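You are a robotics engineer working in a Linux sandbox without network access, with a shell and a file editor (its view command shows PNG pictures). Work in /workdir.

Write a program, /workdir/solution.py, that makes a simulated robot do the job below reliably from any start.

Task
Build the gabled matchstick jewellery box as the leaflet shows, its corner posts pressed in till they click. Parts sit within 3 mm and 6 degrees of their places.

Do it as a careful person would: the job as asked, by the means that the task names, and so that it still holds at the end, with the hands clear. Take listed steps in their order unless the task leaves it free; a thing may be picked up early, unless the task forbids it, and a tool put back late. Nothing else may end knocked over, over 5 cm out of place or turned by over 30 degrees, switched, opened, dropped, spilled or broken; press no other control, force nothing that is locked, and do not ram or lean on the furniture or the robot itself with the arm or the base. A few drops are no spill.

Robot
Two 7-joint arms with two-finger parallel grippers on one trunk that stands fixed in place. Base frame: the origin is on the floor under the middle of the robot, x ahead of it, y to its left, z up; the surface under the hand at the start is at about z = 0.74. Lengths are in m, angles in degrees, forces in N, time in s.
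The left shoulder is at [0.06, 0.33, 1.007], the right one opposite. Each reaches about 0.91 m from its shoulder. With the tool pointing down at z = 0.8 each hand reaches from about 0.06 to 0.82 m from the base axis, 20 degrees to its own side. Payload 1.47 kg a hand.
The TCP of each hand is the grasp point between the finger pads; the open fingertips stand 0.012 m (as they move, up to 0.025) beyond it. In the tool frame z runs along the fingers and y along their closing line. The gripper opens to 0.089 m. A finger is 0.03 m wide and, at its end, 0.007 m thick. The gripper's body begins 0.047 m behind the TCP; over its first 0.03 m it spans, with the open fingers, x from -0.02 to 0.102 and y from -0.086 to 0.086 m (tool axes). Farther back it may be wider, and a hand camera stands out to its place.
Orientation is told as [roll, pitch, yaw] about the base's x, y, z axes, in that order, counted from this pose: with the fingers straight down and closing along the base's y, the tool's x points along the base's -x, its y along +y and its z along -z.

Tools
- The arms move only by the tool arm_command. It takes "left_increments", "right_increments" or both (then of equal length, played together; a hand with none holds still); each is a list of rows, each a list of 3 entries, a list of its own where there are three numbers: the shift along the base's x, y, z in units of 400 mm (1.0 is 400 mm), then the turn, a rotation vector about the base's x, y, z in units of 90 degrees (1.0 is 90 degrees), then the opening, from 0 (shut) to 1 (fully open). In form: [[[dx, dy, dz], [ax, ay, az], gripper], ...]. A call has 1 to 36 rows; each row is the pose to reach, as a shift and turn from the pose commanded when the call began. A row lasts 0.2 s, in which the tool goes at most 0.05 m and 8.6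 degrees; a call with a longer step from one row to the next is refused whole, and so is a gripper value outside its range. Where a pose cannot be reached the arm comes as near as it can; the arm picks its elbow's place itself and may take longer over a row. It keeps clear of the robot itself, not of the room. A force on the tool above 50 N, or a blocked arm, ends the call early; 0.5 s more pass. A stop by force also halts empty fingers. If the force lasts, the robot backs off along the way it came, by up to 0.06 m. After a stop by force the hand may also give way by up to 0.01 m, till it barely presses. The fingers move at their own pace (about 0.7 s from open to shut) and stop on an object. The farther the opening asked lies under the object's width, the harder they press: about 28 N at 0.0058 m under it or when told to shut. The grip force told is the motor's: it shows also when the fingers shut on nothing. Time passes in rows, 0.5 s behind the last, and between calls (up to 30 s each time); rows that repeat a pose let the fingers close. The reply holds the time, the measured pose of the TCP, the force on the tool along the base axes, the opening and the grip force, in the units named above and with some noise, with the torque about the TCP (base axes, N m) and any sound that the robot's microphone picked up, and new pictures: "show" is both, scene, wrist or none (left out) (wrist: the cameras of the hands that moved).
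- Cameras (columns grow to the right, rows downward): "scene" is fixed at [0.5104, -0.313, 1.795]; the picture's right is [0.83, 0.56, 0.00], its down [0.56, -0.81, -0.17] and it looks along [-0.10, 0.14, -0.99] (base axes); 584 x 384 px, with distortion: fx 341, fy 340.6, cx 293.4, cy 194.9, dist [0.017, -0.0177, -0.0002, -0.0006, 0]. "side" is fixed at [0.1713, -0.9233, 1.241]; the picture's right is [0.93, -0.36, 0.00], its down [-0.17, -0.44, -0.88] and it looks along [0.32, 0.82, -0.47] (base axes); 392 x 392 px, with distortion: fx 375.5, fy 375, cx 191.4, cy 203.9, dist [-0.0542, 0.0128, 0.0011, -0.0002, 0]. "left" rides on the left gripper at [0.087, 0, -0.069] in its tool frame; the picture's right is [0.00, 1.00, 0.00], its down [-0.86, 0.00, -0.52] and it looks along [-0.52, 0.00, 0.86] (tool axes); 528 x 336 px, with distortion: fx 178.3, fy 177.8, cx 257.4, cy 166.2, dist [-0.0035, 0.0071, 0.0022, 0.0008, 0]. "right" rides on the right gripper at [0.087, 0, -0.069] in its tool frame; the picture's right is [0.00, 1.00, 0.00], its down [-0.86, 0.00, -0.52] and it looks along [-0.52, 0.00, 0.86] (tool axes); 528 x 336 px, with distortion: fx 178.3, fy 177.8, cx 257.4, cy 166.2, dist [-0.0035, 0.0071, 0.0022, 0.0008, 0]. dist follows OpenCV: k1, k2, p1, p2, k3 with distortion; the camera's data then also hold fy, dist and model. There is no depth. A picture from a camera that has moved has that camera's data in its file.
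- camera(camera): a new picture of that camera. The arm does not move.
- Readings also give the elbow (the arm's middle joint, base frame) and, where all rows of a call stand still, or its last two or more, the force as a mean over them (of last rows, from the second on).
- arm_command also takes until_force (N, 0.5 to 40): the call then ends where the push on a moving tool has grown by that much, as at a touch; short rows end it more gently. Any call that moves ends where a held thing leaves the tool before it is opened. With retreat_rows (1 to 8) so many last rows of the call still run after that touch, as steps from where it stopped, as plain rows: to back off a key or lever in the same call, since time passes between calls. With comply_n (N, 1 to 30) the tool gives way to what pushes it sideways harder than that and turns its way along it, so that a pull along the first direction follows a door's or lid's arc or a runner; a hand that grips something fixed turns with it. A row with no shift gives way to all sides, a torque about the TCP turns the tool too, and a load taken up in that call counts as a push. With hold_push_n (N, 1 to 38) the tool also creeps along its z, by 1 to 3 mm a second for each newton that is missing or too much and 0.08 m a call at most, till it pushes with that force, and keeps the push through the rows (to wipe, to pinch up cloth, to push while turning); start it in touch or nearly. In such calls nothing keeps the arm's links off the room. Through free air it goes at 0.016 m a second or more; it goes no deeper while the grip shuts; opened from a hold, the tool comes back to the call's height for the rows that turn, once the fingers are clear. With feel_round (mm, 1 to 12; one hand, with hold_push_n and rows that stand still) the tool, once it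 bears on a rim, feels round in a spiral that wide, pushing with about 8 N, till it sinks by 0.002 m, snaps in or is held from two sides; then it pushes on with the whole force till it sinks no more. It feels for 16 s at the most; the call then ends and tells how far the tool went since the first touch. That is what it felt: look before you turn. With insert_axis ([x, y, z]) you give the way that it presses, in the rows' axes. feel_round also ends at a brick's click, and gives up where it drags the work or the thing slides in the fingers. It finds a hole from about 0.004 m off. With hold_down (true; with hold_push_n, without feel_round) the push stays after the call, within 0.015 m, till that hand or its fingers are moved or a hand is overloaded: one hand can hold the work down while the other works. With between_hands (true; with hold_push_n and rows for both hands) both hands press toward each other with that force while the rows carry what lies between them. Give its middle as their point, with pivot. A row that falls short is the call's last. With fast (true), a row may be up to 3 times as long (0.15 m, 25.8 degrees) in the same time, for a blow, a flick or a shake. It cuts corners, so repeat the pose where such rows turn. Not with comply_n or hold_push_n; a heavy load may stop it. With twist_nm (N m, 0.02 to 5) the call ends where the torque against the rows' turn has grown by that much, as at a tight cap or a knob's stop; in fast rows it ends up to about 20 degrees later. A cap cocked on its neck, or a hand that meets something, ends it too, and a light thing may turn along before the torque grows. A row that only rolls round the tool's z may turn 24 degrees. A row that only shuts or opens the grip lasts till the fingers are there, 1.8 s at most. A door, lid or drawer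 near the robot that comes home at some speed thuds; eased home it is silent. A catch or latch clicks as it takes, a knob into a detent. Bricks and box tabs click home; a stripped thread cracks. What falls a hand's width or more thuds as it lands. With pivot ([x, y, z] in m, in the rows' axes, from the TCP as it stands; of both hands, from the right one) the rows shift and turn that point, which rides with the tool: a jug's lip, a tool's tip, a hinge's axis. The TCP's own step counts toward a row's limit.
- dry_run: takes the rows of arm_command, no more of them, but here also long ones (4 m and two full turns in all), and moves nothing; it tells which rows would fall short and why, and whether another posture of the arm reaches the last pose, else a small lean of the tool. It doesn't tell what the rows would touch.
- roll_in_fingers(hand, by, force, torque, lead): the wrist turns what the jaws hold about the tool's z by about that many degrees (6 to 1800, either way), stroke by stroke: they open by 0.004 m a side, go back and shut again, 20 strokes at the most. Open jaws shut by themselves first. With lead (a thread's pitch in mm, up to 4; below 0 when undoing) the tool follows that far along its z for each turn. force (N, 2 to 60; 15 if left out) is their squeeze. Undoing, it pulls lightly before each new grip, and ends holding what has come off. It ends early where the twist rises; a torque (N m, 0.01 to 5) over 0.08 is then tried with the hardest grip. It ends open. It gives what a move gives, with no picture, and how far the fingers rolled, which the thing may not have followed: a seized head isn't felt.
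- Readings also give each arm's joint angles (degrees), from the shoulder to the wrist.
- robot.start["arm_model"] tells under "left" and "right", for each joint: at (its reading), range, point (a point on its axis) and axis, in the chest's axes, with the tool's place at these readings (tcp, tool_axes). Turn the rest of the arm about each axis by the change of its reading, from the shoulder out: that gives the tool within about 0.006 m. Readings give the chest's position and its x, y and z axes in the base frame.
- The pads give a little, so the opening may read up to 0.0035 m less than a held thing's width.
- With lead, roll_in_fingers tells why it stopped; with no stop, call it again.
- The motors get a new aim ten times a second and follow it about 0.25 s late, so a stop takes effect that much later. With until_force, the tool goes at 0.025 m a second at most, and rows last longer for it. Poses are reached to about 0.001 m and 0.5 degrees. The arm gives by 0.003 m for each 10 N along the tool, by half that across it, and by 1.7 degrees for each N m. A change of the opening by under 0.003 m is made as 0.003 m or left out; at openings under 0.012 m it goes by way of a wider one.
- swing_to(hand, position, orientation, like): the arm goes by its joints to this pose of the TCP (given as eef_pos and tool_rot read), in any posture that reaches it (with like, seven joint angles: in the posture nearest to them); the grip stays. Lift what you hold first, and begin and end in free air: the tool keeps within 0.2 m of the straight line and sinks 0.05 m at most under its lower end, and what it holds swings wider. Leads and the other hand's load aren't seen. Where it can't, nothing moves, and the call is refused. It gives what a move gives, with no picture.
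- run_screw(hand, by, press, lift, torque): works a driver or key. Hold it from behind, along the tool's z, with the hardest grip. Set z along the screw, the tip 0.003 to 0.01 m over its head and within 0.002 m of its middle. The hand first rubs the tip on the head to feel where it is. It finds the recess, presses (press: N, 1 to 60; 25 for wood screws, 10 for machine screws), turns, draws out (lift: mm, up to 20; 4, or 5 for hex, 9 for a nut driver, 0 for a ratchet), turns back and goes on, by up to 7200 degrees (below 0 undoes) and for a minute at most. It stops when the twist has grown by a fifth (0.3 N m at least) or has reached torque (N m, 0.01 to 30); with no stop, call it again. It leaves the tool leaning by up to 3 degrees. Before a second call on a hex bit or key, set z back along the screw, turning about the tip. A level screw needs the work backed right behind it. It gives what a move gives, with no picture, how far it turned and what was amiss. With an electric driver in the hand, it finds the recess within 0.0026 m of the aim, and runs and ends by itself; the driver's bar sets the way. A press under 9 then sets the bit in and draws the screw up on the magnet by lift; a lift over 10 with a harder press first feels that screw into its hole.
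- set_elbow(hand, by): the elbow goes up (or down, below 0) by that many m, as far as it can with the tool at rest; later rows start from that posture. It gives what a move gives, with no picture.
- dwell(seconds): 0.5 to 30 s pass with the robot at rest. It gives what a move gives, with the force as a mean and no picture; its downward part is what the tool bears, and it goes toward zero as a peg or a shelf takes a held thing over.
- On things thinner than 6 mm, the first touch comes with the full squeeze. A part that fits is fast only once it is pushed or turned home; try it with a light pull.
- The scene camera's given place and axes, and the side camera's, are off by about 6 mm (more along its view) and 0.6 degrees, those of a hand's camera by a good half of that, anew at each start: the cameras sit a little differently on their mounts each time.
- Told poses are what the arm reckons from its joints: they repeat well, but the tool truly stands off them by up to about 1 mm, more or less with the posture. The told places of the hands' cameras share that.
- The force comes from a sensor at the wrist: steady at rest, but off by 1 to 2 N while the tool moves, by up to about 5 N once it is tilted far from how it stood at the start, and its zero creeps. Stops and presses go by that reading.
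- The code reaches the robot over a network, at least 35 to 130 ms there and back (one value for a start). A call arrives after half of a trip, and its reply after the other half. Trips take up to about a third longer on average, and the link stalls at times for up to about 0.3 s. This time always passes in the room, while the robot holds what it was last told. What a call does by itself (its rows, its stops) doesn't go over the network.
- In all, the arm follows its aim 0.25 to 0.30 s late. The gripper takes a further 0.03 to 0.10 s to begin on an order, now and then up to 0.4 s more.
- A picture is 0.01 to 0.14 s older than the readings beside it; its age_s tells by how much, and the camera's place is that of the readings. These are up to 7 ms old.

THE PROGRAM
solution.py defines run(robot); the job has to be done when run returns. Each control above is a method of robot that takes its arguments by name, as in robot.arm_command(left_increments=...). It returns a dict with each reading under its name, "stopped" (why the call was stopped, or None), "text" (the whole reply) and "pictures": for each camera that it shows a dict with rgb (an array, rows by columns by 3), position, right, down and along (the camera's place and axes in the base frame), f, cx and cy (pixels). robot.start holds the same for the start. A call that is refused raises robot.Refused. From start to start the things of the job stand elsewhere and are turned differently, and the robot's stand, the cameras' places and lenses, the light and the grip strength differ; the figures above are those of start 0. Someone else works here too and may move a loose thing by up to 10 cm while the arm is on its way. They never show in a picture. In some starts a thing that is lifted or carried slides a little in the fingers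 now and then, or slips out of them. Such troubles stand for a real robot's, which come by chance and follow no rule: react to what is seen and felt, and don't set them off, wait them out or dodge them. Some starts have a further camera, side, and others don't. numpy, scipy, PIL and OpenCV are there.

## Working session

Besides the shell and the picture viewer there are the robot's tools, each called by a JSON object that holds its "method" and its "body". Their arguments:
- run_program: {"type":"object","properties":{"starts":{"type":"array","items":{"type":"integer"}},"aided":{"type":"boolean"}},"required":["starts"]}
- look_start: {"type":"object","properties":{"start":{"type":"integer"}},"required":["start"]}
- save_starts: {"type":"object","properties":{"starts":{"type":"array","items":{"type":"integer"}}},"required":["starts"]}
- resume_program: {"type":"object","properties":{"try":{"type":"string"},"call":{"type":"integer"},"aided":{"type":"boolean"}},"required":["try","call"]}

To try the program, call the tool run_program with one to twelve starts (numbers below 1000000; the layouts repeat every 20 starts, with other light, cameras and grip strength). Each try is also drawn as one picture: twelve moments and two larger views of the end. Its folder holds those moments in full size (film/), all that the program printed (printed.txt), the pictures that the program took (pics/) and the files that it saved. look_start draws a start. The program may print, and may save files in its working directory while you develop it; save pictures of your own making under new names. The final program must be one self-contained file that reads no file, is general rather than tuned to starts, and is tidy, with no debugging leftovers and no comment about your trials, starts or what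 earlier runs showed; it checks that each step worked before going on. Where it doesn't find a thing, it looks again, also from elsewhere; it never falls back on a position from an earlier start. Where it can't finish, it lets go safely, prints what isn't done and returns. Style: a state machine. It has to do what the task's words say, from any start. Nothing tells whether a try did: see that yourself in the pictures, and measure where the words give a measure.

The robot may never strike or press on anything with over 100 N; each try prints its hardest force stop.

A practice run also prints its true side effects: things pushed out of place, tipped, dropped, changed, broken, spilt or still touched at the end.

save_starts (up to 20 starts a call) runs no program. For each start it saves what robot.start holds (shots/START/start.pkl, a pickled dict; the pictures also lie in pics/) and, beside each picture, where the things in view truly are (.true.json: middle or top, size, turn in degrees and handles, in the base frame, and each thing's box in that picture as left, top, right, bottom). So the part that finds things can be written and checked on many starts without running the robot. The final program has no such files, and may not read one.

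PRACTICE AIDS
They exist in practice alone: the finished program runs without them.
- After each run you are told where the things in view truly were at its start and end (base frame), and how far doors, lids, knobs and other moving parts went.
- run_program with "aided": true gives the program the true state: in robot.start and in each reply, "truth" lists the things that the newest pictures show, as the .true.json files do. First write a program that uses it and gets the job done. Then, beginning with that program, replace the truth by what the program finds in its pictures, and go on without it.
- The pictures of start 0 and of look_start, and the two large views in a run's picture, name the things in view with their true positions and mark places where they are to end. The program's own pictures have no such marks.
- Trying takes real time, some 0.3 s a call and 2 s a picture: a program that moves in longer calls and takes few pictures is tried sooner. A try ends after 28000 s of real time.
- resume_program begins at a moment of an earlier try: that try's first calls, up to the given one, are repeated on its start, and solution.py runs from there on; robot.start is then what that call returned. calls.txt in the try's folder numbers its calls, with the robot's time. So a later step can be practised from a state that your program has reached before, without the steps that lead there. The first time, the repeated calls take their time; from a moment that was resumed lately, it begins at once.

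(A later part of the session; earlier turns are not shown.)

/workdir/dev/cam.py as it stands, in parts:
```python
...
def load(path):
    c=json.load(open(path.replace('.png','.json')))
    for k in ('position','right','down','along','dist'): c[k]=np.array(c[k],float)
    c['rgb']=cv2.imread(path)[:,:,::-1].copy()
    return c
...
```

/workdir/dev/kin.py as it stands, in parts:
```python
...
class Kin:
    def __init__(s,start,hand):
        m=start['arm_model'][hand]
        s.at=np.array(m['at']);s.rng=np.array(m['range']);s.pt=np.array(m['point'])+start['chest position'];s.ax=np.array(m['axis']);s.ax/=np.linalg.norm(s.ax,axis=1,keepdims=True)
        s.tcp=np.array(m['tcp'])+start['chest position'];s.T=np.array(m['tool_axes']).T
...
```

View /workdir/v/a.png

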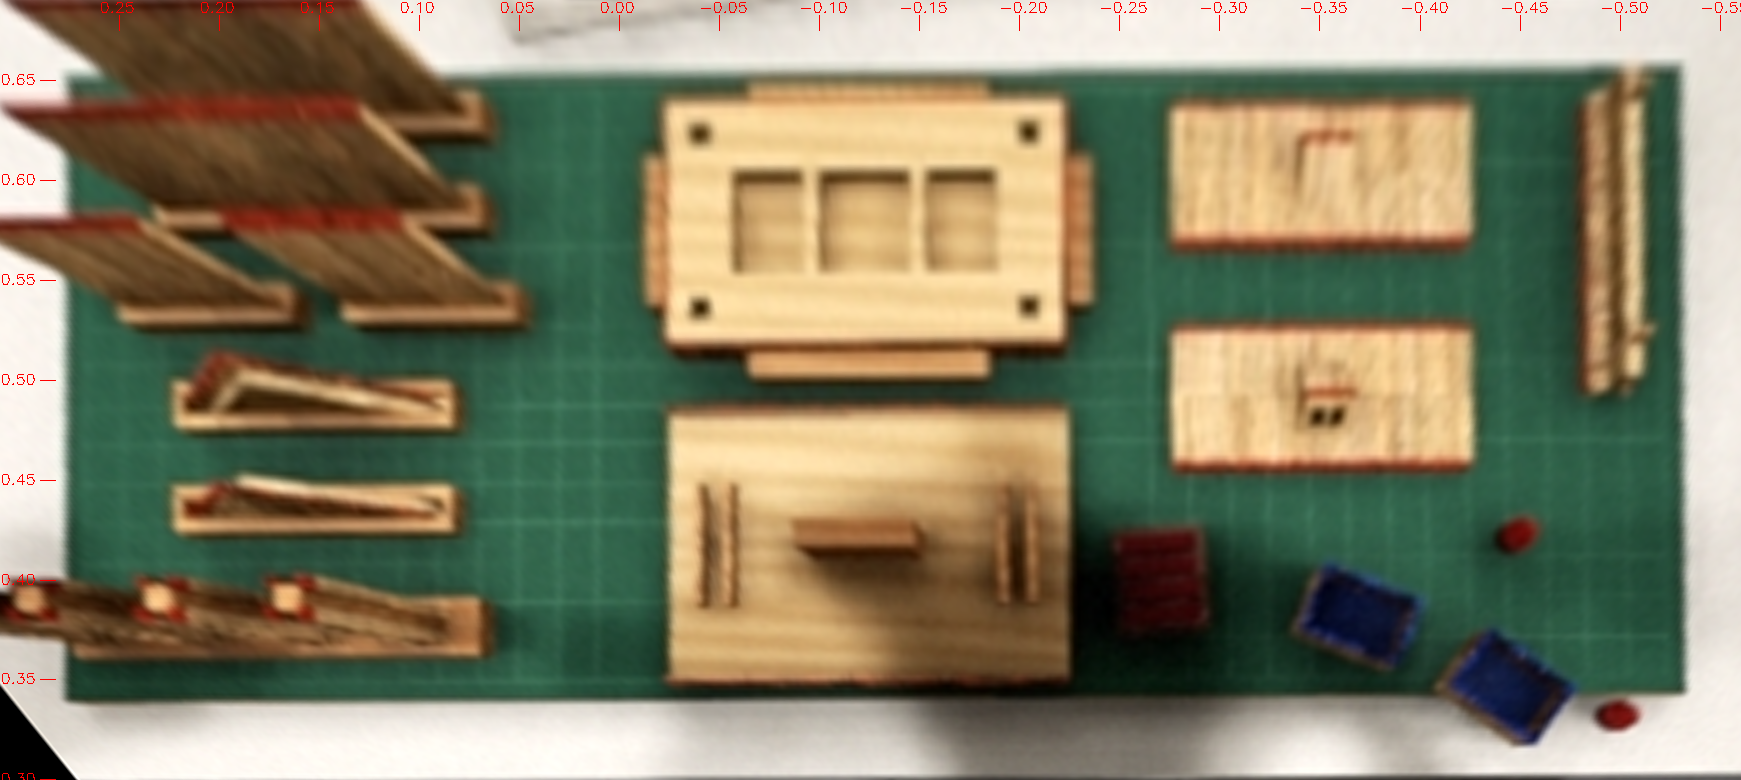

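```bash
mkdir -p /workdir/src && cd /workdir && cat > src/10_geometry.py <<'EOF'
# --------------------------------------------------------------------------
# Poses and solids. Lengths are in mm, angles in degrees, poses are 4 x 4.
# --------------------------------------------------------------------------

EX, EY, EZ = np.eye(3)


def unit(v):
    return v / (np.linalg.norm(v, axis=-1, keepdims=True) + 1e-12)


def turn(vector):
    """Rotation matrix of a rotation vector in degrees."""
    return cv2.Rodrigues(np.radians(np.asarray(vector, float)))[0]


def turn_of(rotation):
    """Rotation vector in degrees of a rotation matrix."""
    return Rotation.from_matrix(rotation).as_rotvec(degrees=True)


def pose(position=(0, 0, 0), rotation=np.eye(3)):
    result = np.eye(4)
    result[:3, :3] = rotation
    result[:3, 3] = position
    return result


def placed(x=0.0, y=0.0, z=0.0, yaw=0.0):
    return pose((x, y, z), turn(EZ * yaw))


def inverse(frame):
    return pose(-frame[:3, :3].T @ frame[:3, 3], frame[:3, :3].T)


def carry(frame, points):
    return np.asarray(points, float) @ frame[:3, :3].T + frame[:3, 3]


def twist(step):
    """Pose of a small step: three shifts and a rotation vector."""
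    return pose(step[:3], turn(step[3:]))


def step_of(frame):
    return np.r_[frame[:3, 3], turn_of(frame[:3, :3])]


def gap(one, other):
    """Distance and angle between two poses."""
    step = step_of(inverse(one) @ other)
    return np.linalg.norm(step[:3]), np.linalg.norm(step[3:])


class Solid:
    """Convex solid between two polygons with the same number of corners."""

    def __init__(self, first, second, paint):
        first, second = np.array(first, float), np.array(second, float)
        count = len(first)
        self.paint = paint
        self.corners = np.vstack([first, second])
        self.middle = self.corners.mean(0)
        self.radius = np.linalg.norm(self.corners - self.middle, axis=1).max()
        ring = np.arange(count)
        after = np.roll(ring, -1)
        self.faces = [ring, ring + count] + [np.array([a, b, b + count, a + count]) for a, b in zip(ring, after)]
        self.edges = np.vstack([np.c_[ring, after], np.c_[ring, after] + count, np.c_[ring, ring + count]])
        self.edge_faces = np.vstack([np.c_[ring * 0, ring + 2], np.c_[ring * 0 + 1, ring + 2],
                                     np.c_[np.roll(ring, 1) + 2, ring + 2]])
        normals = []
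        for face in self.faces:
            loop = self.corners[face]
            normal = unit(np.cross(loop, np.roll(loop, -1, 0)).sum(0))
            normals.append(normal * np.sign(normal @ (loop.mean(0) - self.middle)))
        self.normals = np.array(normals)
        self.offsets = np.array([n @ self.corners[f[0]] for n, f in zip(self.normals, self.faces)])

    def moved(self, frame):
        corners = carry(frame, self.corners)
        return Solid(*np.split(corners, 2), self.paint)


def prism(outline, axis, span, paint):
    """Outline in the two other axes, drawn out along one axis."""
    return Solid(*[np.insert(np.array(outline, float), axis, end, 1) for end in span], paint)


def box(xs, ys, zs, paint):
    """Box from three spans; a single number is a span about zero."""
    xs, ys, zs = [(-s, s) if np.isscalar(s) else s for s in (xs, ys, zs)]
    return prism([(xs[0], ys[0]), (xs[1], ys[0]), (xs[1], ys[1]), (xs[0], ys[1])], 2, zs, paint)


def cone(radii, zs, paint, at=(0, 0), sides=12):
    angles = np.arange(sides) * 2 * np.pi / sides
    rings = [np.c_[at[0] + r * np.cos(angles), at[1] + r * np.sin(angles), np.full(sides, z)]
             for r, z in zip(radii, zs)]
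    return Solid(*rings, paint)


def repeated(solids, *yaws):
    """The solids, and copies of them turned about z."""
    return solids + [s.moved(placed(yaw=yaw)) for yaw in yaws for s in solids]


def mirrored(solids, axis):
    flip = np.eye(4)
    flip[axis, axis] = -1
    return solids + [s.moved(flip) for s in solids]
EOF
cat > src/00_head.py <<'EOF'
import itertools

import cv2
import numpy as np
from scipy.spatial.transform import Rotation


EOF
cat > src/30_vision.py <<'EOF'
# --------------------------------------------------------------------------
# Pictures: drawing the models, matching their edges, fitting poses.
# --------------------------------------------------------------------------

CONTRAST = np.array([[1.0, -1.0, 0.0], [0.3, 0.3, -0.6], [0.15, 0.15, 0.15]], np.float32)
PROFILE = np.arange(-11, 12) * 0.5
WINDOW = slice(4, 18)


class View:
    """A picture with its camera. Pixel places are those of an ideal pinhole, from the axis."""

    def __init__(self, picture, mount=np.eye(4)):
        axes = np.column_stack([picture[k] for k in ("right", "down", "along")])
        self.told = pose(np.array(picture["position"]) * 1000, Rotation.from_matrix(axes).as_matrix())
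        self.pose = self.told @ mount
        self.rgb = np.asarray(picture["rgb"], np.float32)
        self.f = float(picture["f"])
        self.scale = np.array([self.f, picture.get("fy", self.f)])
        self.centre = np.array([picture["cx"], picture["cy"]], float)
        self.dist = np.array(picture.get("dist", np.zeros(5)), float)
        self.hand = None

    @property
    def eye(self):
        return self.pose[:3, 3]

    def project(self, points):
        local = (points - self.eye) @ self.pose[:3, :3]
        depth = local[..., 2]
        return self.f * local[..., :2] / np.maximum(depth, 1.0)[..., None], depth

    def rays(self, places):
        return np.concatenate([places / self.f, np.ones_like(places[..., :1])], -1) @ self.pose[:3, :3].T

    def pixels(self, places):
        x, y = places[..., 0] / self.f, places[..., 1] / self.f
        k1, k2, p1, p2, k3 = self.dist
        r2 = np.minimum(x * x + y * y, 4.0)
        radial = 1 + r2 * (k1 + r2 * (k2 + r2 * k3))
        bent = np.stack([x * radial + 2 * p1 * x * y + p2 * (r2 + 2 * x * x),
                         y * radial + p1 * (r2 + 2 * y * y) + 2 * p2 * x * y], -1)
        return bent * self.scale + self.centre

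    def inside(self, places, margin=0.0):
        pixels = self.pixels(places)
        return np.all((pixels > margin) & (pixels < np.array(self.rgb.shape[1::-1]) - 1 - margin), -1)

    def colours(self, places):
        """Colours at a two-dimensional array of places."""
        return cv2.remap(self.rgb, self.pixels(places).astype(np.float32), None, cv2.INTER_CUBIC,
                         borderMode=cv2.BORDER_REPLICATE)


def draw(view, places, bodies):
    """What the models put at these places: colour, depth, index of the body and paint."""
    flat = places.reshape(-1, 2)
    rays = view.rays(flat)
    depth = np.full(len(flat), np.inf)
    owner = np.full(len(flat), -1)
    paint = np.full(len(flat), NOTHING)
    upward = np.zeros(len(flat))
    order = np.argsort(flat[:, 0])
    columns = flat[order, 0]
    for index, body in enumerate(bodies):
        rotation = body.pose[:3, :3]
        eye = (view.eye - body.pose[:3, 3]) @ rotation
        shape = body.shape
        spots, depths = view.project(carry(body.pose, shape.corners))
        lows, highs = np.minimum.reduceat(spots, shape.starts), np.maximum.reduceat(spots, shape.starts)
        cut = np.minimum.reduceat(depths, shape.starts) < 1
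        lows[cut], highs[cut] = -np.inf, np.inf
        begins, ends = np.searchsorted(columns, lows[:, 0]), np.searchsorted(columns, highs[:, 0])
        for k in np.flatnonzero((ends > begins) & (np.maximum.reduceat(depths, shape.starts) > 1)):
            chosen = order[begins[k]:ends[k]]
            rows = flat[chosen, 1]
            chosen = chosen[(rows >= lows[k, 1]) & (rows <= highs[k, 1])]
            if not len(chosen):
                continue
            solid = shape.solids[k]
            normals = solid.normals @ rotation.T
            slope = normals @ rays[chosen].T
            meet = (solid.offsets - solid.normals @ eye)[:, None] / np.where(slope == 0, 1e-12, slope)
            entries = np.where(slope < 0, meet, -np.inf)
            entry = entries.max(0)
            hit = (entry < np.where(slope < 0, np.inf, meet).min(0)) & (entry > 0) & (entry < depth[chosen])
            chosen = chosen[hit]
            depth[chosen], owner[chosen], paint[chosen] = entry[hit], index, solid.paint
            upward[chosen] = normals[entries[:, hit].argmax(0), 2]
    light = np.clip(upward, 0, 1)[:, None]
    colour = (light * LIT[paint] + (1 - light) * SHADED[paint]).astype(np.float32)
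    size = places.shape[:-1]
    return colour.reshape(size + (3,)), depth.reshape(size), owner.reshape(size), paint.reshape(size)


def edge_samples(view, body, spacing):
    """Points along the edges of a body that face the camera, about evenly spread in the picture."""
    shape = body.shape
    eye = carry(inverse(body.pose), view.eye)
    facing = shape.edge_normals @ eye > shape.edge_offsets
    usable = np.where(shape.edge_smooth, facing[:, 0] != facing[:, 1], facing.any(1))
    ends = carry(body.pose, shape.edge_ends)
    middles = carry(body.pose, shape.edge_ends.mean(1))
    lengths = np.linalg.norm(ends[:, 1] - ends[:, 0], axis=1)
    pitch = spacing * np.maximum(np.linalg.norm(middles - view.eye, axis=1), 60) / view.f
    counts = np.maximum(np.round(lengths / pitch), 1).astype(int) * usable
    edge = np.repeat(np.arange(len(counts)), counts)
    share = (np.arange(len(edge)) - np.repeat(np.cumsum(counts) - counts, counts) + 0.5) / counts[edge]
    along = ends[edge, 1] - ends[edge, 0]
    points = ends[edge, 0] + share[:, None] * along
    places, depth = view.project(points)
    tangent = view.project(points + unit(along) * 0.1)[0] - places
    keep = (depth > 15) & view.inside(places, 6) & (np.linalg.norm(tangent, axis=1) * depth / view.f > 0.025)
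    return edge[keep], share[keep], points[keep], places[keep], depth[keep], unit(tangent[keep])


def match_edges(view, body, bodies, reach, spacing):
    """Finds the body's edges in the picture, up to `reach` pixels from where they are expected."""
    edge, share, points, places, depth, tangent = edge_samples(view, body, spacing)
    keep = draw(view, places, bodies)[1] > depth - 0.7
    edge, share, points, places, tangent = [a[keep] for a in (edge, share, points, places, tangent)]
    if not len(edge):
        return None
    normal = tangent[:, ::-1] * (1, -1)
    colour, _, owner, paint = draw(view, places[:, None] + (PROFILE[:, None] + 0.25) * normal[:, None], bodies)
    line = body.shape.edge_line[edge]
    colour[line, 10:12] += GRID_LINE
    expected = cv2.GaussianBlur(colour, (9, 1), 2.0, borderType=cv2.BORDER_REPLICATE) @ CONTRAST.T
    expected = np.diff(expected, axis=1)[:, WINDOW] * np.hanning(16)[1:-1, None] ** 0.5
    strength = np.linalg.norm(expected, axis=(1, 2))
    own_step = np.linalg.norm((colour[:, 11] - colour[:, 10]) @ CONTRAST.T, axis=1)
    keep = np.where(line, (paint == GREEN).all(1), own_step > 14) & ~np.isin(paint[:, WINDOW], (HAND, NOTHING)).any(1)
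    keep &= (owner[:, 10:12] == bodies.index(body)).any(1)
    edge, share, points, places, tangent, normal, expected, strength, line = [
        a[keep] for a in (edge, share, points, places, tangent, normal, expected, strength, line)]
    if not len(edge):
        return None
    half = int(reach * 2)
    across = (np.arange(-7 - half, 8 + half)[:, None] * 0.5 + 0.25) * normal[:, None]
    seen = np.mean([view.colours(places[:, None] + across + t * tangent[:, None]) for t in (-1.3, 0, 1.3)], 0)
    slopes = np.lib.stride_tricks.sliding_window_view(np.diff(seen @ CONTRAST.T, axis=1), 14, axis=1)
    response = np.einsum("nsck,nkc->ns", slopes, expected) / strength[:, None]
    energy = np.sqrt(np.einsum("nsck,k->ns", slopes ** 2, np.hanning(16)[1:-1]))
    likeness = response / np.hypot(energy, np.where(line, 0.5, 0.15 * strength + 1.0)[:, None])
    peak = (response[:, 1:-1] >= response[:, :-2]) & (response[:, 1:-1] > response[:, 2:])
    nearness = 1 - 0.15 * (np.arange(1 - half, half) / half) ** 2
    merit = np.where(peak, likeness[:, 1:-1] * nearness, -1)
    rows, best = np.arange(len(edge)), merit.argmax(1) + 1
    before, top, after = [response[rows, best + k] for k in (-1, 0, 1)]
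    shift = (best - half + 0.5 * (before - after) / np.minimum(before - 2 * top + after, -1e-6)) * 0.5
    weight = np.clip((merit.max(1) - 0.5) / 0.35, 0, 1)
    shift[weight == 0] = 0
    return dict(view=view, body=body, edge=edge, share=share, points=carry(inverse(body.pose), points),
                normal=normal, target=np.sum(places * normal, 1) + shift, weight=weight)


def misfit(match):
    """Distances in pixels between the model's edges and those found, and their slopes by a world shift."""
    view = match["view"]
    points = carry(match["body"].pose, match["points"])
    places, depth = view.project(points)
    along = np.sum(places * match["normal"], 1)
    slope = np.c_[view.f * match["normal"], -along] / depth[:, None] @ view.pose[:3, :3].T
    return along - match["target"], slope, points


class Unknown:
    """A rigid move of some bodies or views, in the axes of a frame, with its expected spread."""

    def __init__(self, movers, spread, frame=None):
        self.movers = movers
        self.frames = [m.pose.copy() if frame is None else frame.copy() for m in movers]
        self.homes = [m.pose.copy() for m in movers]
        self.spread = np.array(spread, float)
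        self.step = np.zeros(6)
        self.error = self.spread.copy()

    def slopes(self, match, slope, points):
        result = np.zeros((len(points), 6))
        for mover, frame in zip(self.movers, self.frames):
            if mover is match["body"] or mover is match["view"]:
                moment = np.cross(points - carry(frame, self.step[:3]), slope) * np.pi / 180
                result += np.c_[slope @ frame[:3, :3], moment @ frame[:3, :3]] * (1 if mover is match["body"] else -1)
        return result

    def advance(self, change):
        before = twist(self.step)
        self.step = np.r_[self.step[:3] + change[:3], turn_of(turn(change[3:]) @ before[:3, :3])]
        for mover, frame in zip(self.movers, self.frames):
            mover.pose = frame @ twist(self.step) @ inverse(before) @ inverse(frame) @ mover.pose


def adjust(matches, unknowns, scale):
    """Moves the unknowns till the matched edges fit; `scale` is the misfit in pixels that counts as stray."""
    for tolerance in scale * np.array([2.0, 1.4, 1.0, 1.0]):
        spread = np.concatenate([u.spread for u in unknowns])
        normal = np.diag(spread ** -2.0)
        pull = np.concatenate([u.step for u in unknowns]) / spread ** 2
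        for match in matches:
            residual, slope, points = misfit(match)
            jacobian = np.hstack([u.slopes(match, slope, points) for u in unknowns])
            crowd = np.bincount(match["edge"])[match["edge"]]
            weight = match["weight"] / (1 + (residual / tolerance) ** 2) ** 2 / (0.4 ** 2 + crowd * 0.12 ** 2)
            normal += jacobian.T @ (jacobian * weight[:, None])
            pull += jacobian.T @ (residual * weight)
        covariance = np.linalg.inv(normal)
        for unknown, change, error in zip(unknowns, np.split(-covariance @ pull, len(unknowns)),
                                          np.split(np.sqrt(np.diag(covariance)), len(unknowns))):
            unknown.advance(change)
            unknown.error = error


def fit(views, targets, bodies, unknowns, reaches=(5, 3, 2)):
    """Fits the unknowns to the edges of the targets; returns the matches of the last round."""
    matches = []
    for reach in reaches:
        matches = [match_edges(view, body, bodies + view.hands, reach, body.shape.spacing)
                   for view in views for body in targets]
        matches = [m for m in matches if m is not None]
        adjust(matches, unknowns, 0.3 * reach)
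    return matches


def support(matches, body):
    """The share and the number of the body's edge samples that lie on edges in the pictures."""
    good = [(m["weight"] > 0.3) & (np.abs(misfit(m)[0]) < 0.9) for m in matches if m["body"] is body]
    good = np.concatenate(good) if good else np.zeros(0, bool)
    return good.sum() / max(len(good), 1), int(good.sum())
EOF
cat > src/15_shape.py <<'EOF'


class Shape:
    """A rigid thing made of convex solids, and of lines printed on it."""

    def __init__(self, solids, lines=(), spacing=4.0):
        self.solids = solids
        self.spacing = spacing
        self.corners = np.vstack([s.corners for s in solids])
        self.starts = np.cumsum([0] + [len(s.corners) for s in solids[:-1]])
        lines = np.array(lines, float).reshape(-1, 2, 3)
        self.edge_ends = np.vstack([s.corners[s.edges] for s in solids] + [lines])
        self.edge_normals = np.vstack([s.normals[s.edge_faces] for s in solids] + [np.tile(EZ, (len(lines), 2, 1))])
        self.edge_offsets = np.einsum("efk,ek->ef", self.edge_normals, self.edge_ends[:, 0])
        self.edge_line = np.arange(len(self.edge_ends)) >= len(self.edge_ends) - len(lines)
        self.edge_smooth = (np.prod(self.edge_normals, 1).sum(1) > 0.8) & ~self.edge_line


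class Body:
    def __init__(self, kind, shape, frame):
        self.kind, self.shape, self.pose = kind, shape, frame


# Paints, with their colours on faces that look up and on upright faces.
NOTHING, HAND, TABLE, GREEN, WOOD, BEECH, RED, BLUE, VELVET, WALNUT, DARK = range(11)
LIT = np.array([(90, 90, 90), (20, 20, 20), (215, 212, 208), (42, 100, 72), (225, 190, 135), (205, 150, 100),
                (160, 40, 30), (28, 55, 140), (125, 35, 45), (120, 78, 58), (45, 30, 15)], float)
SHADED = np.array([(90, 90, 90), (20, 20, 20), (150, 148, 145), (20, 55, 38), (125, 92, 50), (115, 70, 35),
                   (100, 22, 18), (15, 28, 85), (70, 15, 22), (48, 26, 14), (45, 30, 15)], float)
GRID_LINE = np.array([30, 45, 40], np.float32)


EOF
cat > dev/core.py <<'EOF'
import glob,json,sys,pickle,time
for _f in ['00_head','10_geometry','15_shape','30_vision']:
    exec(compile(open(f'/workdir/src/{_f}.py').read(),_f,'exec'))
np.set_printoptions(precision=2,suppress=True,linewidth=170)
def loadpic(path):
    c=json.load(open(path.replace('.png','.json')))
    c['rgb']=cv2.imread(path)[:,:,::-1].copy()
    return c
def overlay(view,matches,scale=3,crop=None,found=True):
    im=cv2.resize(view.rgb.astype(np.uint8)[:,:,::-1],None,fx=scale,fy=scale,interpolation=cv2.INTER_CUBIC)
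    for m in matches:
        if m['view'] is not view: continue
        r,_,P=misfit(m);pl=view.project(P)[0]
        a=(view.pixels(pl)+0.5)*scale-0.5;b=(view.pixels(pl-r[:,None]*m['normal'])+0.5)*scale-0.5
        for p,q,w,rr in zip(a,b,m['weight'],r):
            col=(255,0,255) if w<0.3 else (255,255,0) if abs(rr)<0.9 else (0,255,255)
            cv2.circle(im,tuple(np.round(p*16).astype(int)),16,col,-1,cv2.LINE_AA,4)
            if w>=0.3 and found: cv2.line(im,tuple(np.round(p*16).astype(int)),tuple(np.round(q*16).astype(int)),col,1,cv2.LINE_AA,4)
    if crop: im=im[int(crop[1]*scale):int(crop[3]*scale),int(crop[0]*scale):int(crop[2]*scale)]
    return im
def render(view,bodies,step=1):
    H,W=view.rgb.shape[:2]
    u,v=np.meshgrid(np.arange(0,W,step),np.arange(0,H,step))
    K=np.array([[view.scale[0],0,view.centre[0]],[0,view.scale[1],view.centre[1]],[0,0,1]])
    pl=cv2.undistortPoints(np.c_[u.ravel(),v.ravel()].astype(float)[:,None],K,view.dist).reshape(u.shape+(2,))*view.f
    return draw(view,pl,bodies)[0].astype(np.uint8)[:,:,::-1]
def tile(ims,cols,out='/workdir/v/a.png'):
    H=max(i.shape[0] for i in ims);W=max(i.shape[1] for i in ims)
    ims=[cv2.copyMakeBorder(np.ascontiguousarray(i),0,H-i.shape[0],0,W-i.shape[1],0) for i in ims]
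    while len(ims)%cols: ims.append(np.zeros_like(ims[0]))
    cv2.imwrite(out,np.vstack([np.hstack(ims[r:r+cols]) for r in range(0,len(ims),cols)]))
def unproj(view,uv):
    K=np.array([[view.scale[0],0,view.centre[0]],[0,view.scale[1],view.centre[1]],[0,0,1]])
    return cv2.undistortPoints(np.array(uv,float).reshape(-1,1,2),K,view.dist).reshape(-1,2)*view.f
def onplane(view,uv,axis,val):
    d=view.rays(unproj(view,uv));return view.eye+d*((val-view.eye[axis])/d[:,axis])[:,None]
def tri(obs):
    A=np.zeros((3,3));b=np.zeros(3)
    for v,uv in obs:
        d=unit(v.rays(unproj(v,uv))[0]);M=np.eye(3)-np.outer(d,d);A+=M;b+=M@v.eye
    return np.linalg.solve(A,b)
def ortho(view,frame,xr,yr,res):
    xs=np.arange(xr[0],xr[1],res);ys=np.arange(yr[1],yr[0],-res)
    X,Y=np.meshgrid(xs,ys);P=carry(frame,np.stack([X,Y,0*X],-1))
    im=np.clip(view.colours(view.project(P)[0]),0,255).astype(np.uint8)[:,:,::-1].copy()
    st=5 if res<0.12 else 10 if res<0.3 else 20
    for x in np.arange(np.ceil(xr[0]/st)*st,xr[1],st):
        c=int(round((x-xr[0])/res));cv2.line(im,(c,0),(c,8),(255,255,0));cv2.putText(im,'%d'%x,(c-8,20),0,0.35,(255,255,0),1)
        for y in np.arange(np.ceil(yr[0]/st)*st,yr[1],st): cv2.circle(im,(c,int(round((yr[1]-y)/res))),1,(255,255,0),-1)
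    for y in np.arange(np.ceil(yr[0]/st)*st,yr[1],st):
        r=int(round((yr[1]-y)/res));cv2.line(im,(0,r),(8,r),(255,255,0));cv2.putText(im,'%d'%y,(10,r+4),0,0.35,(255,255,0),1)
    return im
EOF
cat > dev/t1.py <<'EOF'
exec(open('/workdir/dev/core.py').read())
from scipy.optimize import least_squares
d='runs/005_start0/pics/'
V={int(f.split('/')[-1][:3]):View(loadpic(f)) for f in glob.glob(d+'*_right.png')}
# hand-picked pairs for a first mount estimate
def px(x,y,col,row): return ((x-col*840)/2+50-0.25,(y-row*540)/2-0.25)
print('holes',tri([(V[10],px(689,131,0,0)),(V[15],px(1582,164,1,0))]),tri([(V[10],px(627,382,0,0)),(V[15],px(1227,168,1,0))]))
print('holes on z',onplane(V[10],[px(689,131,0,0),px(627,382,0,0),px(146,134,0,0),px(208,384,0,0)],2,767))
print('grid 36',onplane(V[36],[px(1168,1141,1,2),px(1244,1141,1,2),px(1322,1140,1,2),px(1400,1140,1,2),px(1477,1139,1,2),px(1396,1236,1,2)],2,751))
print('grid 47',onplane(V[47],[px(1114,120,1,0),px(1213,118,1,0),px(1307,117,1,0),px(1405,116,1,0),px(1502,116,1,0),px(1562,116,1,0),px(1480,350,1,0),px(1492,364,1,0)],2,751))
print('grid 58',onplane(V[58],[px(1430,718,1,1),px(1502,673,1,1),px(1333,720,1,1),px(1236,722,1,1)],2,751))
print('grid 67',onplane(V[67],[px(1603,1452,1,2),px(1587,1432,1,2),px(1276,1192,1,2),px(1276,1272,1,2),px(1356,1190,1,2)],2,751))
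EOF
python3 dev/t1.py
```

```text
holes [ 608.7  -208.17  766.5 ] [ 525.06 -209.07  763.84]
holes on z [[ 606.59 -204.59  767.  ]
 [ 524.09 -204.56  767.  ]
 [ 605.76  -47.92  767.  ]
 [ 523.45  -48.55  767.  ]]
grid 36 [[ 541.35 -328.92  751.  ]
 [ 541.36 -347.65  751.  ]
 [ 541.54 -366.87  751.  ]
 [ 541.51 -386.06  751.  ]
 [ 541.63 -404.88  751.  ]
 [ 520.19 -389.5   751.  ]]
grid 47 [[ 518.9  -451.42  751.  ]
 [ 547.33 -450.98  751.  ]
 [ 574.18 -450.79  751.  ]
 [ 602.04 -450.59  751.  ]
 [ 629.48 -450.68  751.  ]
 [ 646.28 -450.81  751.  ]
 [ 649.4  -531.09  751.  ]
 [ 656.53 -538.02  751.  ]]
grid 58 [[ 638.7  -528.13  751.  ]
 [ 648.62 -537.52  751.  ]
 [ 638.27 -507.35  751.  ]
 [ 637.85 -486.33  751.  ]]
grid 67 [[ 335.91 -532.55  751.  ]
 [ 345.14 -522.17  751.  ]
 [ 420.88 -405.68  751.  ]
 [ 401.19 -406.25  751.  ]
 [ 421.27 -426.37  751.  ]]
```

```bash
cd /workdir && cat > dev/t1.py <<'EOF'
exec(open('/workdir/dev/core.py').read())
d='runs/005_start0/pics/'
V={int(f.split('/')[-1][:3]):View(loadpic(f)) for f in glob.glob(d+'*_right.png')+glob.glob(d+'*_left.png')}
F=placed(0,0,751)
def g(v,xr,yr):
    im=ortho(V[v],F,xr,yr,0.29);return np.clip(im*1.5,0,255).astype(np.uint8)
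tile([g(47,(450,670),(-545,-400)),g(67,(325,545),(-545,-400)),g(100,(325,545),(145,290)),g(104,(450,670),(145,290))],2)
EOF
python3 dev/t1.py
```

```text
(no output)
```

View /workdir/v/a.png

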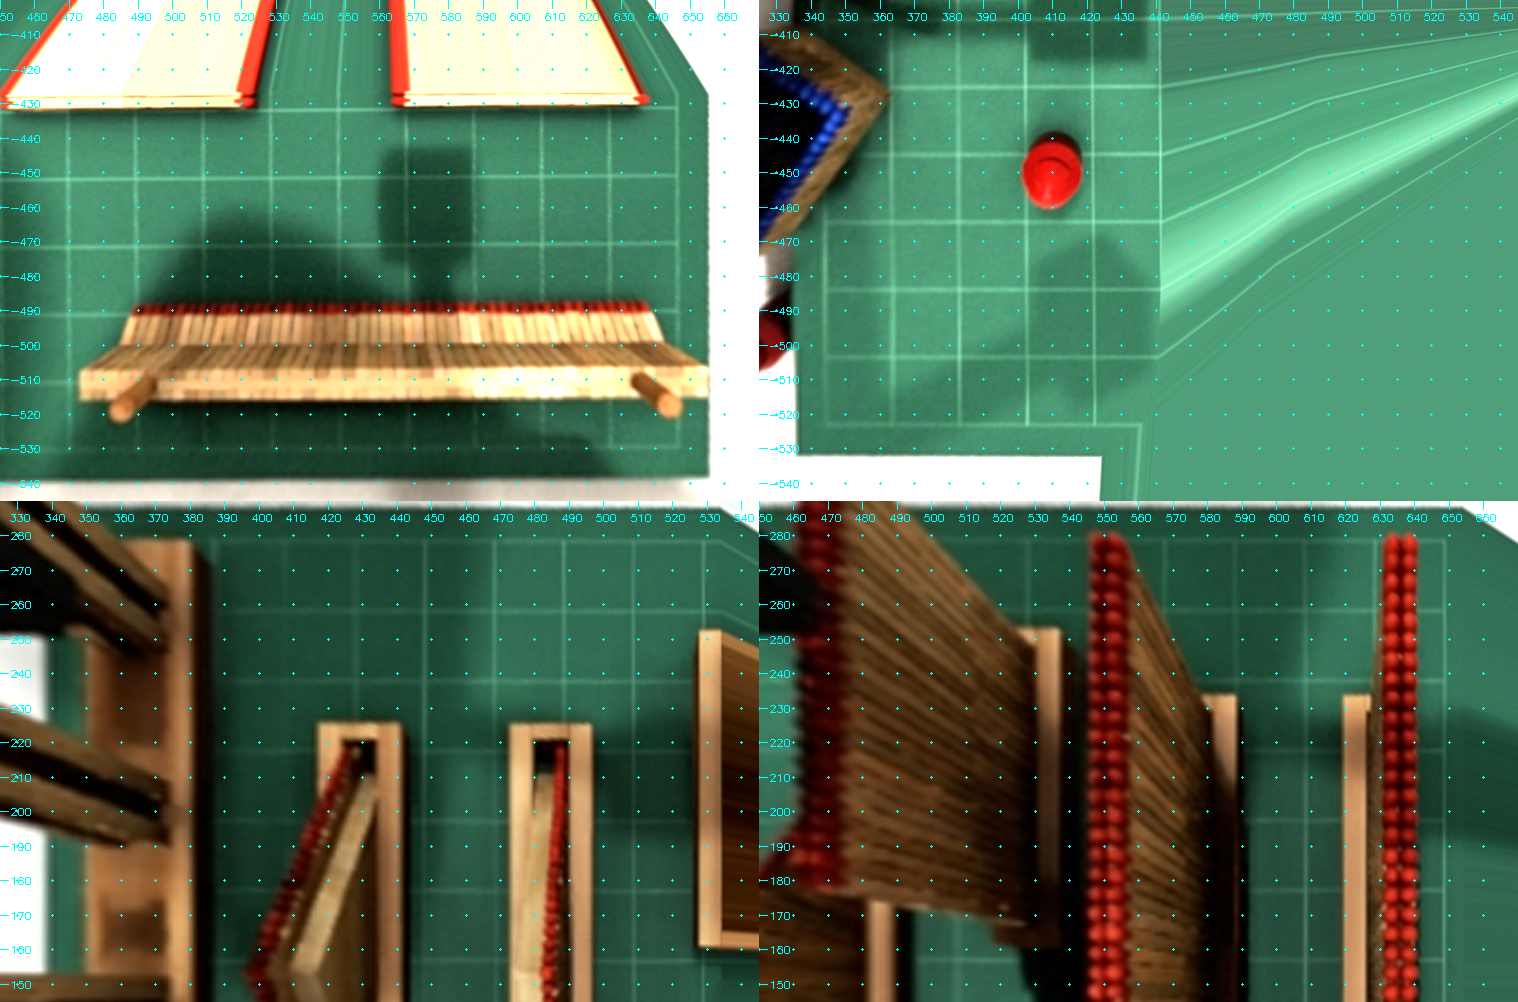

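```bash
cd /workdir && cat > dev/calib5.py <<'EOF'
exec(open('/workdir/dev/core.py').read())
def board_shape():
    lines=[[(x,-400,0),(x,400,0)] for x in range(-150,151,20)]+[[(-150,y,0),(150,y,0)] for y in range(-400,401,20)]
    return Shape([box(160,410,(-1,0),GREEN),box(160,410,(-11,-1),WOOD)],lines,8.0)
table=Body('table',Shape([box((300,1100),(-800,600),(700,740),TABLE)]),np.eye(4))
HANDS=Shape([box((-16,16),(44,54),(-40,13),HAND),box((-16,16),(-54,-44),(-40,13),HAND),box((-20,20),(-90,90),(-80,-25),HAND)])
MOUNT=pose((87,0,-69),np.column_stack([(0,1,0),unit(np.array([-0.8562,0,-0.5166])),unit(np.array([-0.5166,0,0.8562]))]))
def calibrate(files,c=(497.5,-125),verbose=True,extra=[]):
    board=Body('board',board_shape(),placed(c[0],c[1],751))
    views=[View(loadpic(f)) for f in files]
    for v in views: v.hands=[Body('hand',HANDS,v.told@inverse(MOUNT))]
    um=Unknown(views,[3,3,3,0.4,0.4,0.4]);ub=Unknown([board],[2,2,0.3,0.02,0.02,0.1])
    per=[Unknown([v],[0.3,0.3,0.3,0.03,0.03,0.03]) for v in views]
    ms=fit(views,[board],[table,board]+extra,[um,ub],(12,8,5))
    ms=fit(views,[board],[table,board]+extra,[um,ub]+per,(3,2,2))
    if verbose:
        print('mount',um.step,um.error,'board',step_of(board.pose),support(ms,board))
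        for v,u,f in zip(views,per,files):
            m=[m for m in ms if m['view'] is v][0];r=misfit(m)[0];g=m['weight']>0.3
            print(f[-13:],u.step,len(r),g.sum(),'med %.2f'%np.median(np.abs(r[g])))
    return views,ms,board
if __name__=='__main__':
    d='runs/005_start0/pics/'
    out={}
    for h in ('right','left'):
        files=sorted(glob.glob(d+f'*_{h}.png'))[1:]
        t=time.time();views,ms,board=calibrate(files);print(time.time()-t)
        for f,v in zip(files,views): out[int(f.split('/')[-1][:3])]=inverse(board.pose)@v.pose
        if h=='right': tile([overlay(views[i],ms,1.6) for i in (0,5,7,11)],2)
    pickle.dump(out,open('dev/poses5.pkl','wb'))
EOF
python3 dev/calib5.py
```

```text
mount [-0.93 -4.52 -5.78 -0.36 -0.26  0.35] [0.12 0.2  0.21 0.02 0.02 0.03] board [ 497.53 -124.76  751.34   -0.02    0.     -0.06] (np.float64(0.3454977326711293), 3200)
010_right.png [ 0.03 -0.21  0.32  0.02 -0.    0.02] 956 297 med 0.13
015_right.png [ 0.22 -0.14  0.11  0.01  0.02  0.  ] 783 353 med 0.22
020_right.png [-0.21 -0.01 -0.09 -0.   -0.02  0.  ] 928 366 med 0.20
025_right.png [-0.01  0.02  0.11  0.   -0.   -0.  ] 756 69 med 0.56
031_right.png [-0.08  0.21 -0.43 -0.01 -0.    0.01] 905 221 med 0.29
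036_right.png [ 0.15  0.18  0.36 -0.02  0.   -0.  ] 748 430 med 0.16
041_right.png [-0.21 -0.07 -0.42 -0.01 -0.   -0.01] 848 273 med 0.18
047_right.png [ 0.27 -0.34 -0.18  0.02  0.02  0.01] 376 289 med 0.14
053_right.png [-0.33 -0.02  0.12  0.   -0.01 -0.03] 905 329 med 0.39
058_right.png [-0.37 -0.65  0.08  0.    0.01 -0.  ] 574 199 med 0.32
063_right.png [ 0.01  0.23  0.24 -0.01 -0.01  0.  ] 561 242 med 0.11
067_right.png [ 0.11  0.47  0.06 -0.01  0.    0.  ] 348 262 med 0.08
072_right.png [ 0.4   0.29 -0.33  0.    0.    0.  ] 574 269 med 0.18
1.1512072086334229
mount [ 1.44  0.79  2.66 -0.04  0.26  0.2 ] [0.17 0.25 0.19 0.03 0.04 0.04] board [ 496.39 -125.68  750.85   -0.03    0.01   -0.03] (np.float64(0.3031234827642013), 1873)
/078_left.png [-0.26 -0.17  0.18 -0.   -0.02 -0.01] 214 112 med 0.14
/083_left.png [-0.13  0.08 -0.13  0.   -0.    0.  ] 562 245 med 0.11
/089_left.png [ 0.36  0.43 -0.1  -0.02  0.01 -0.  ] 529 130 med 0.18
/095_left.png [-0.12  0.08 -0.04  0.    0.    0.02] 1369 346 med 0.27
/100_left.png [-0.01 -0.07  0.04  0.   -0.01 -0.  ] 683 360 med 0.13
/104_left.png [ 0.23 -0.21 -0.11  0.01 -0.    0.01] 872 259 med 0.14
/109_left.png [ 0.09 -0.21  0.13  0.01 -0.    0.01] 1082 320 med 0.14
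/115_left.png [-0.15  0.07  0.05 -0.01  0.02 -0.02] 868 266 med 0.11
0.7179186344146729
```

```bash
cd /workdir && cat > dev/v5.py <<'EOF'
exec(open('/workdir/dev/core.py').read())
PS=pickle.load(open('/workdir/dev/poses5.pkl','rb'))
V={}
for f in glob.glob('/workdir/runs/005_start0/pics/*.png'):
    k=int(f.split('/')[-1][:3])
    if k in PS: V[k]=View(loadpic(f));V[k].pose=PS[k]
def XZ(y): return pose((0,y,0),np.array([[1,0,0],[0,0,-1],[0,1,0.]]))   # picture: x right, z up
def YZ(x): return pose((x,0,0),np.array([[0,0,1],[1,0,0],[0,1,0.]]))    # picture: y right, z up
def gam(im,g=0.7): return (255*(im/255.)**g).astype(np.uint8)
EOF
cat > dev/t1.py <<'EOF'
exec(open('/workdir/dev/v5.py').read())
tile([ortho(V[10],placed(71,0,16),(-80,80),(-115,15),0.25),ortho(V[15],placed(71,0,16),(-80,80),(-115,15),0.25),
 gam(ortho(V[31],XZ(-98)@placed(-85,0,0),(-80,80),(-10,50),0.25)),
 ortho(V[20],placed(-85,0,10),(-80,80),(-105,25),0.25),ortho(V[25],placed(-85,0,10),(-80,80),(-25,105),0.25),
 np.vstack([gam(ortho(V[41],XZ(-237)@placed(-10,0,0),(-40,40),(-5,30),0.125)),gam(ortho(V[41],XZ(-299.5)@placed(-10,0,0),(-40,40),(-5,10),0.125))])
],3)
EOF
python3 dev/t1.py
```

```text
(no output)
```

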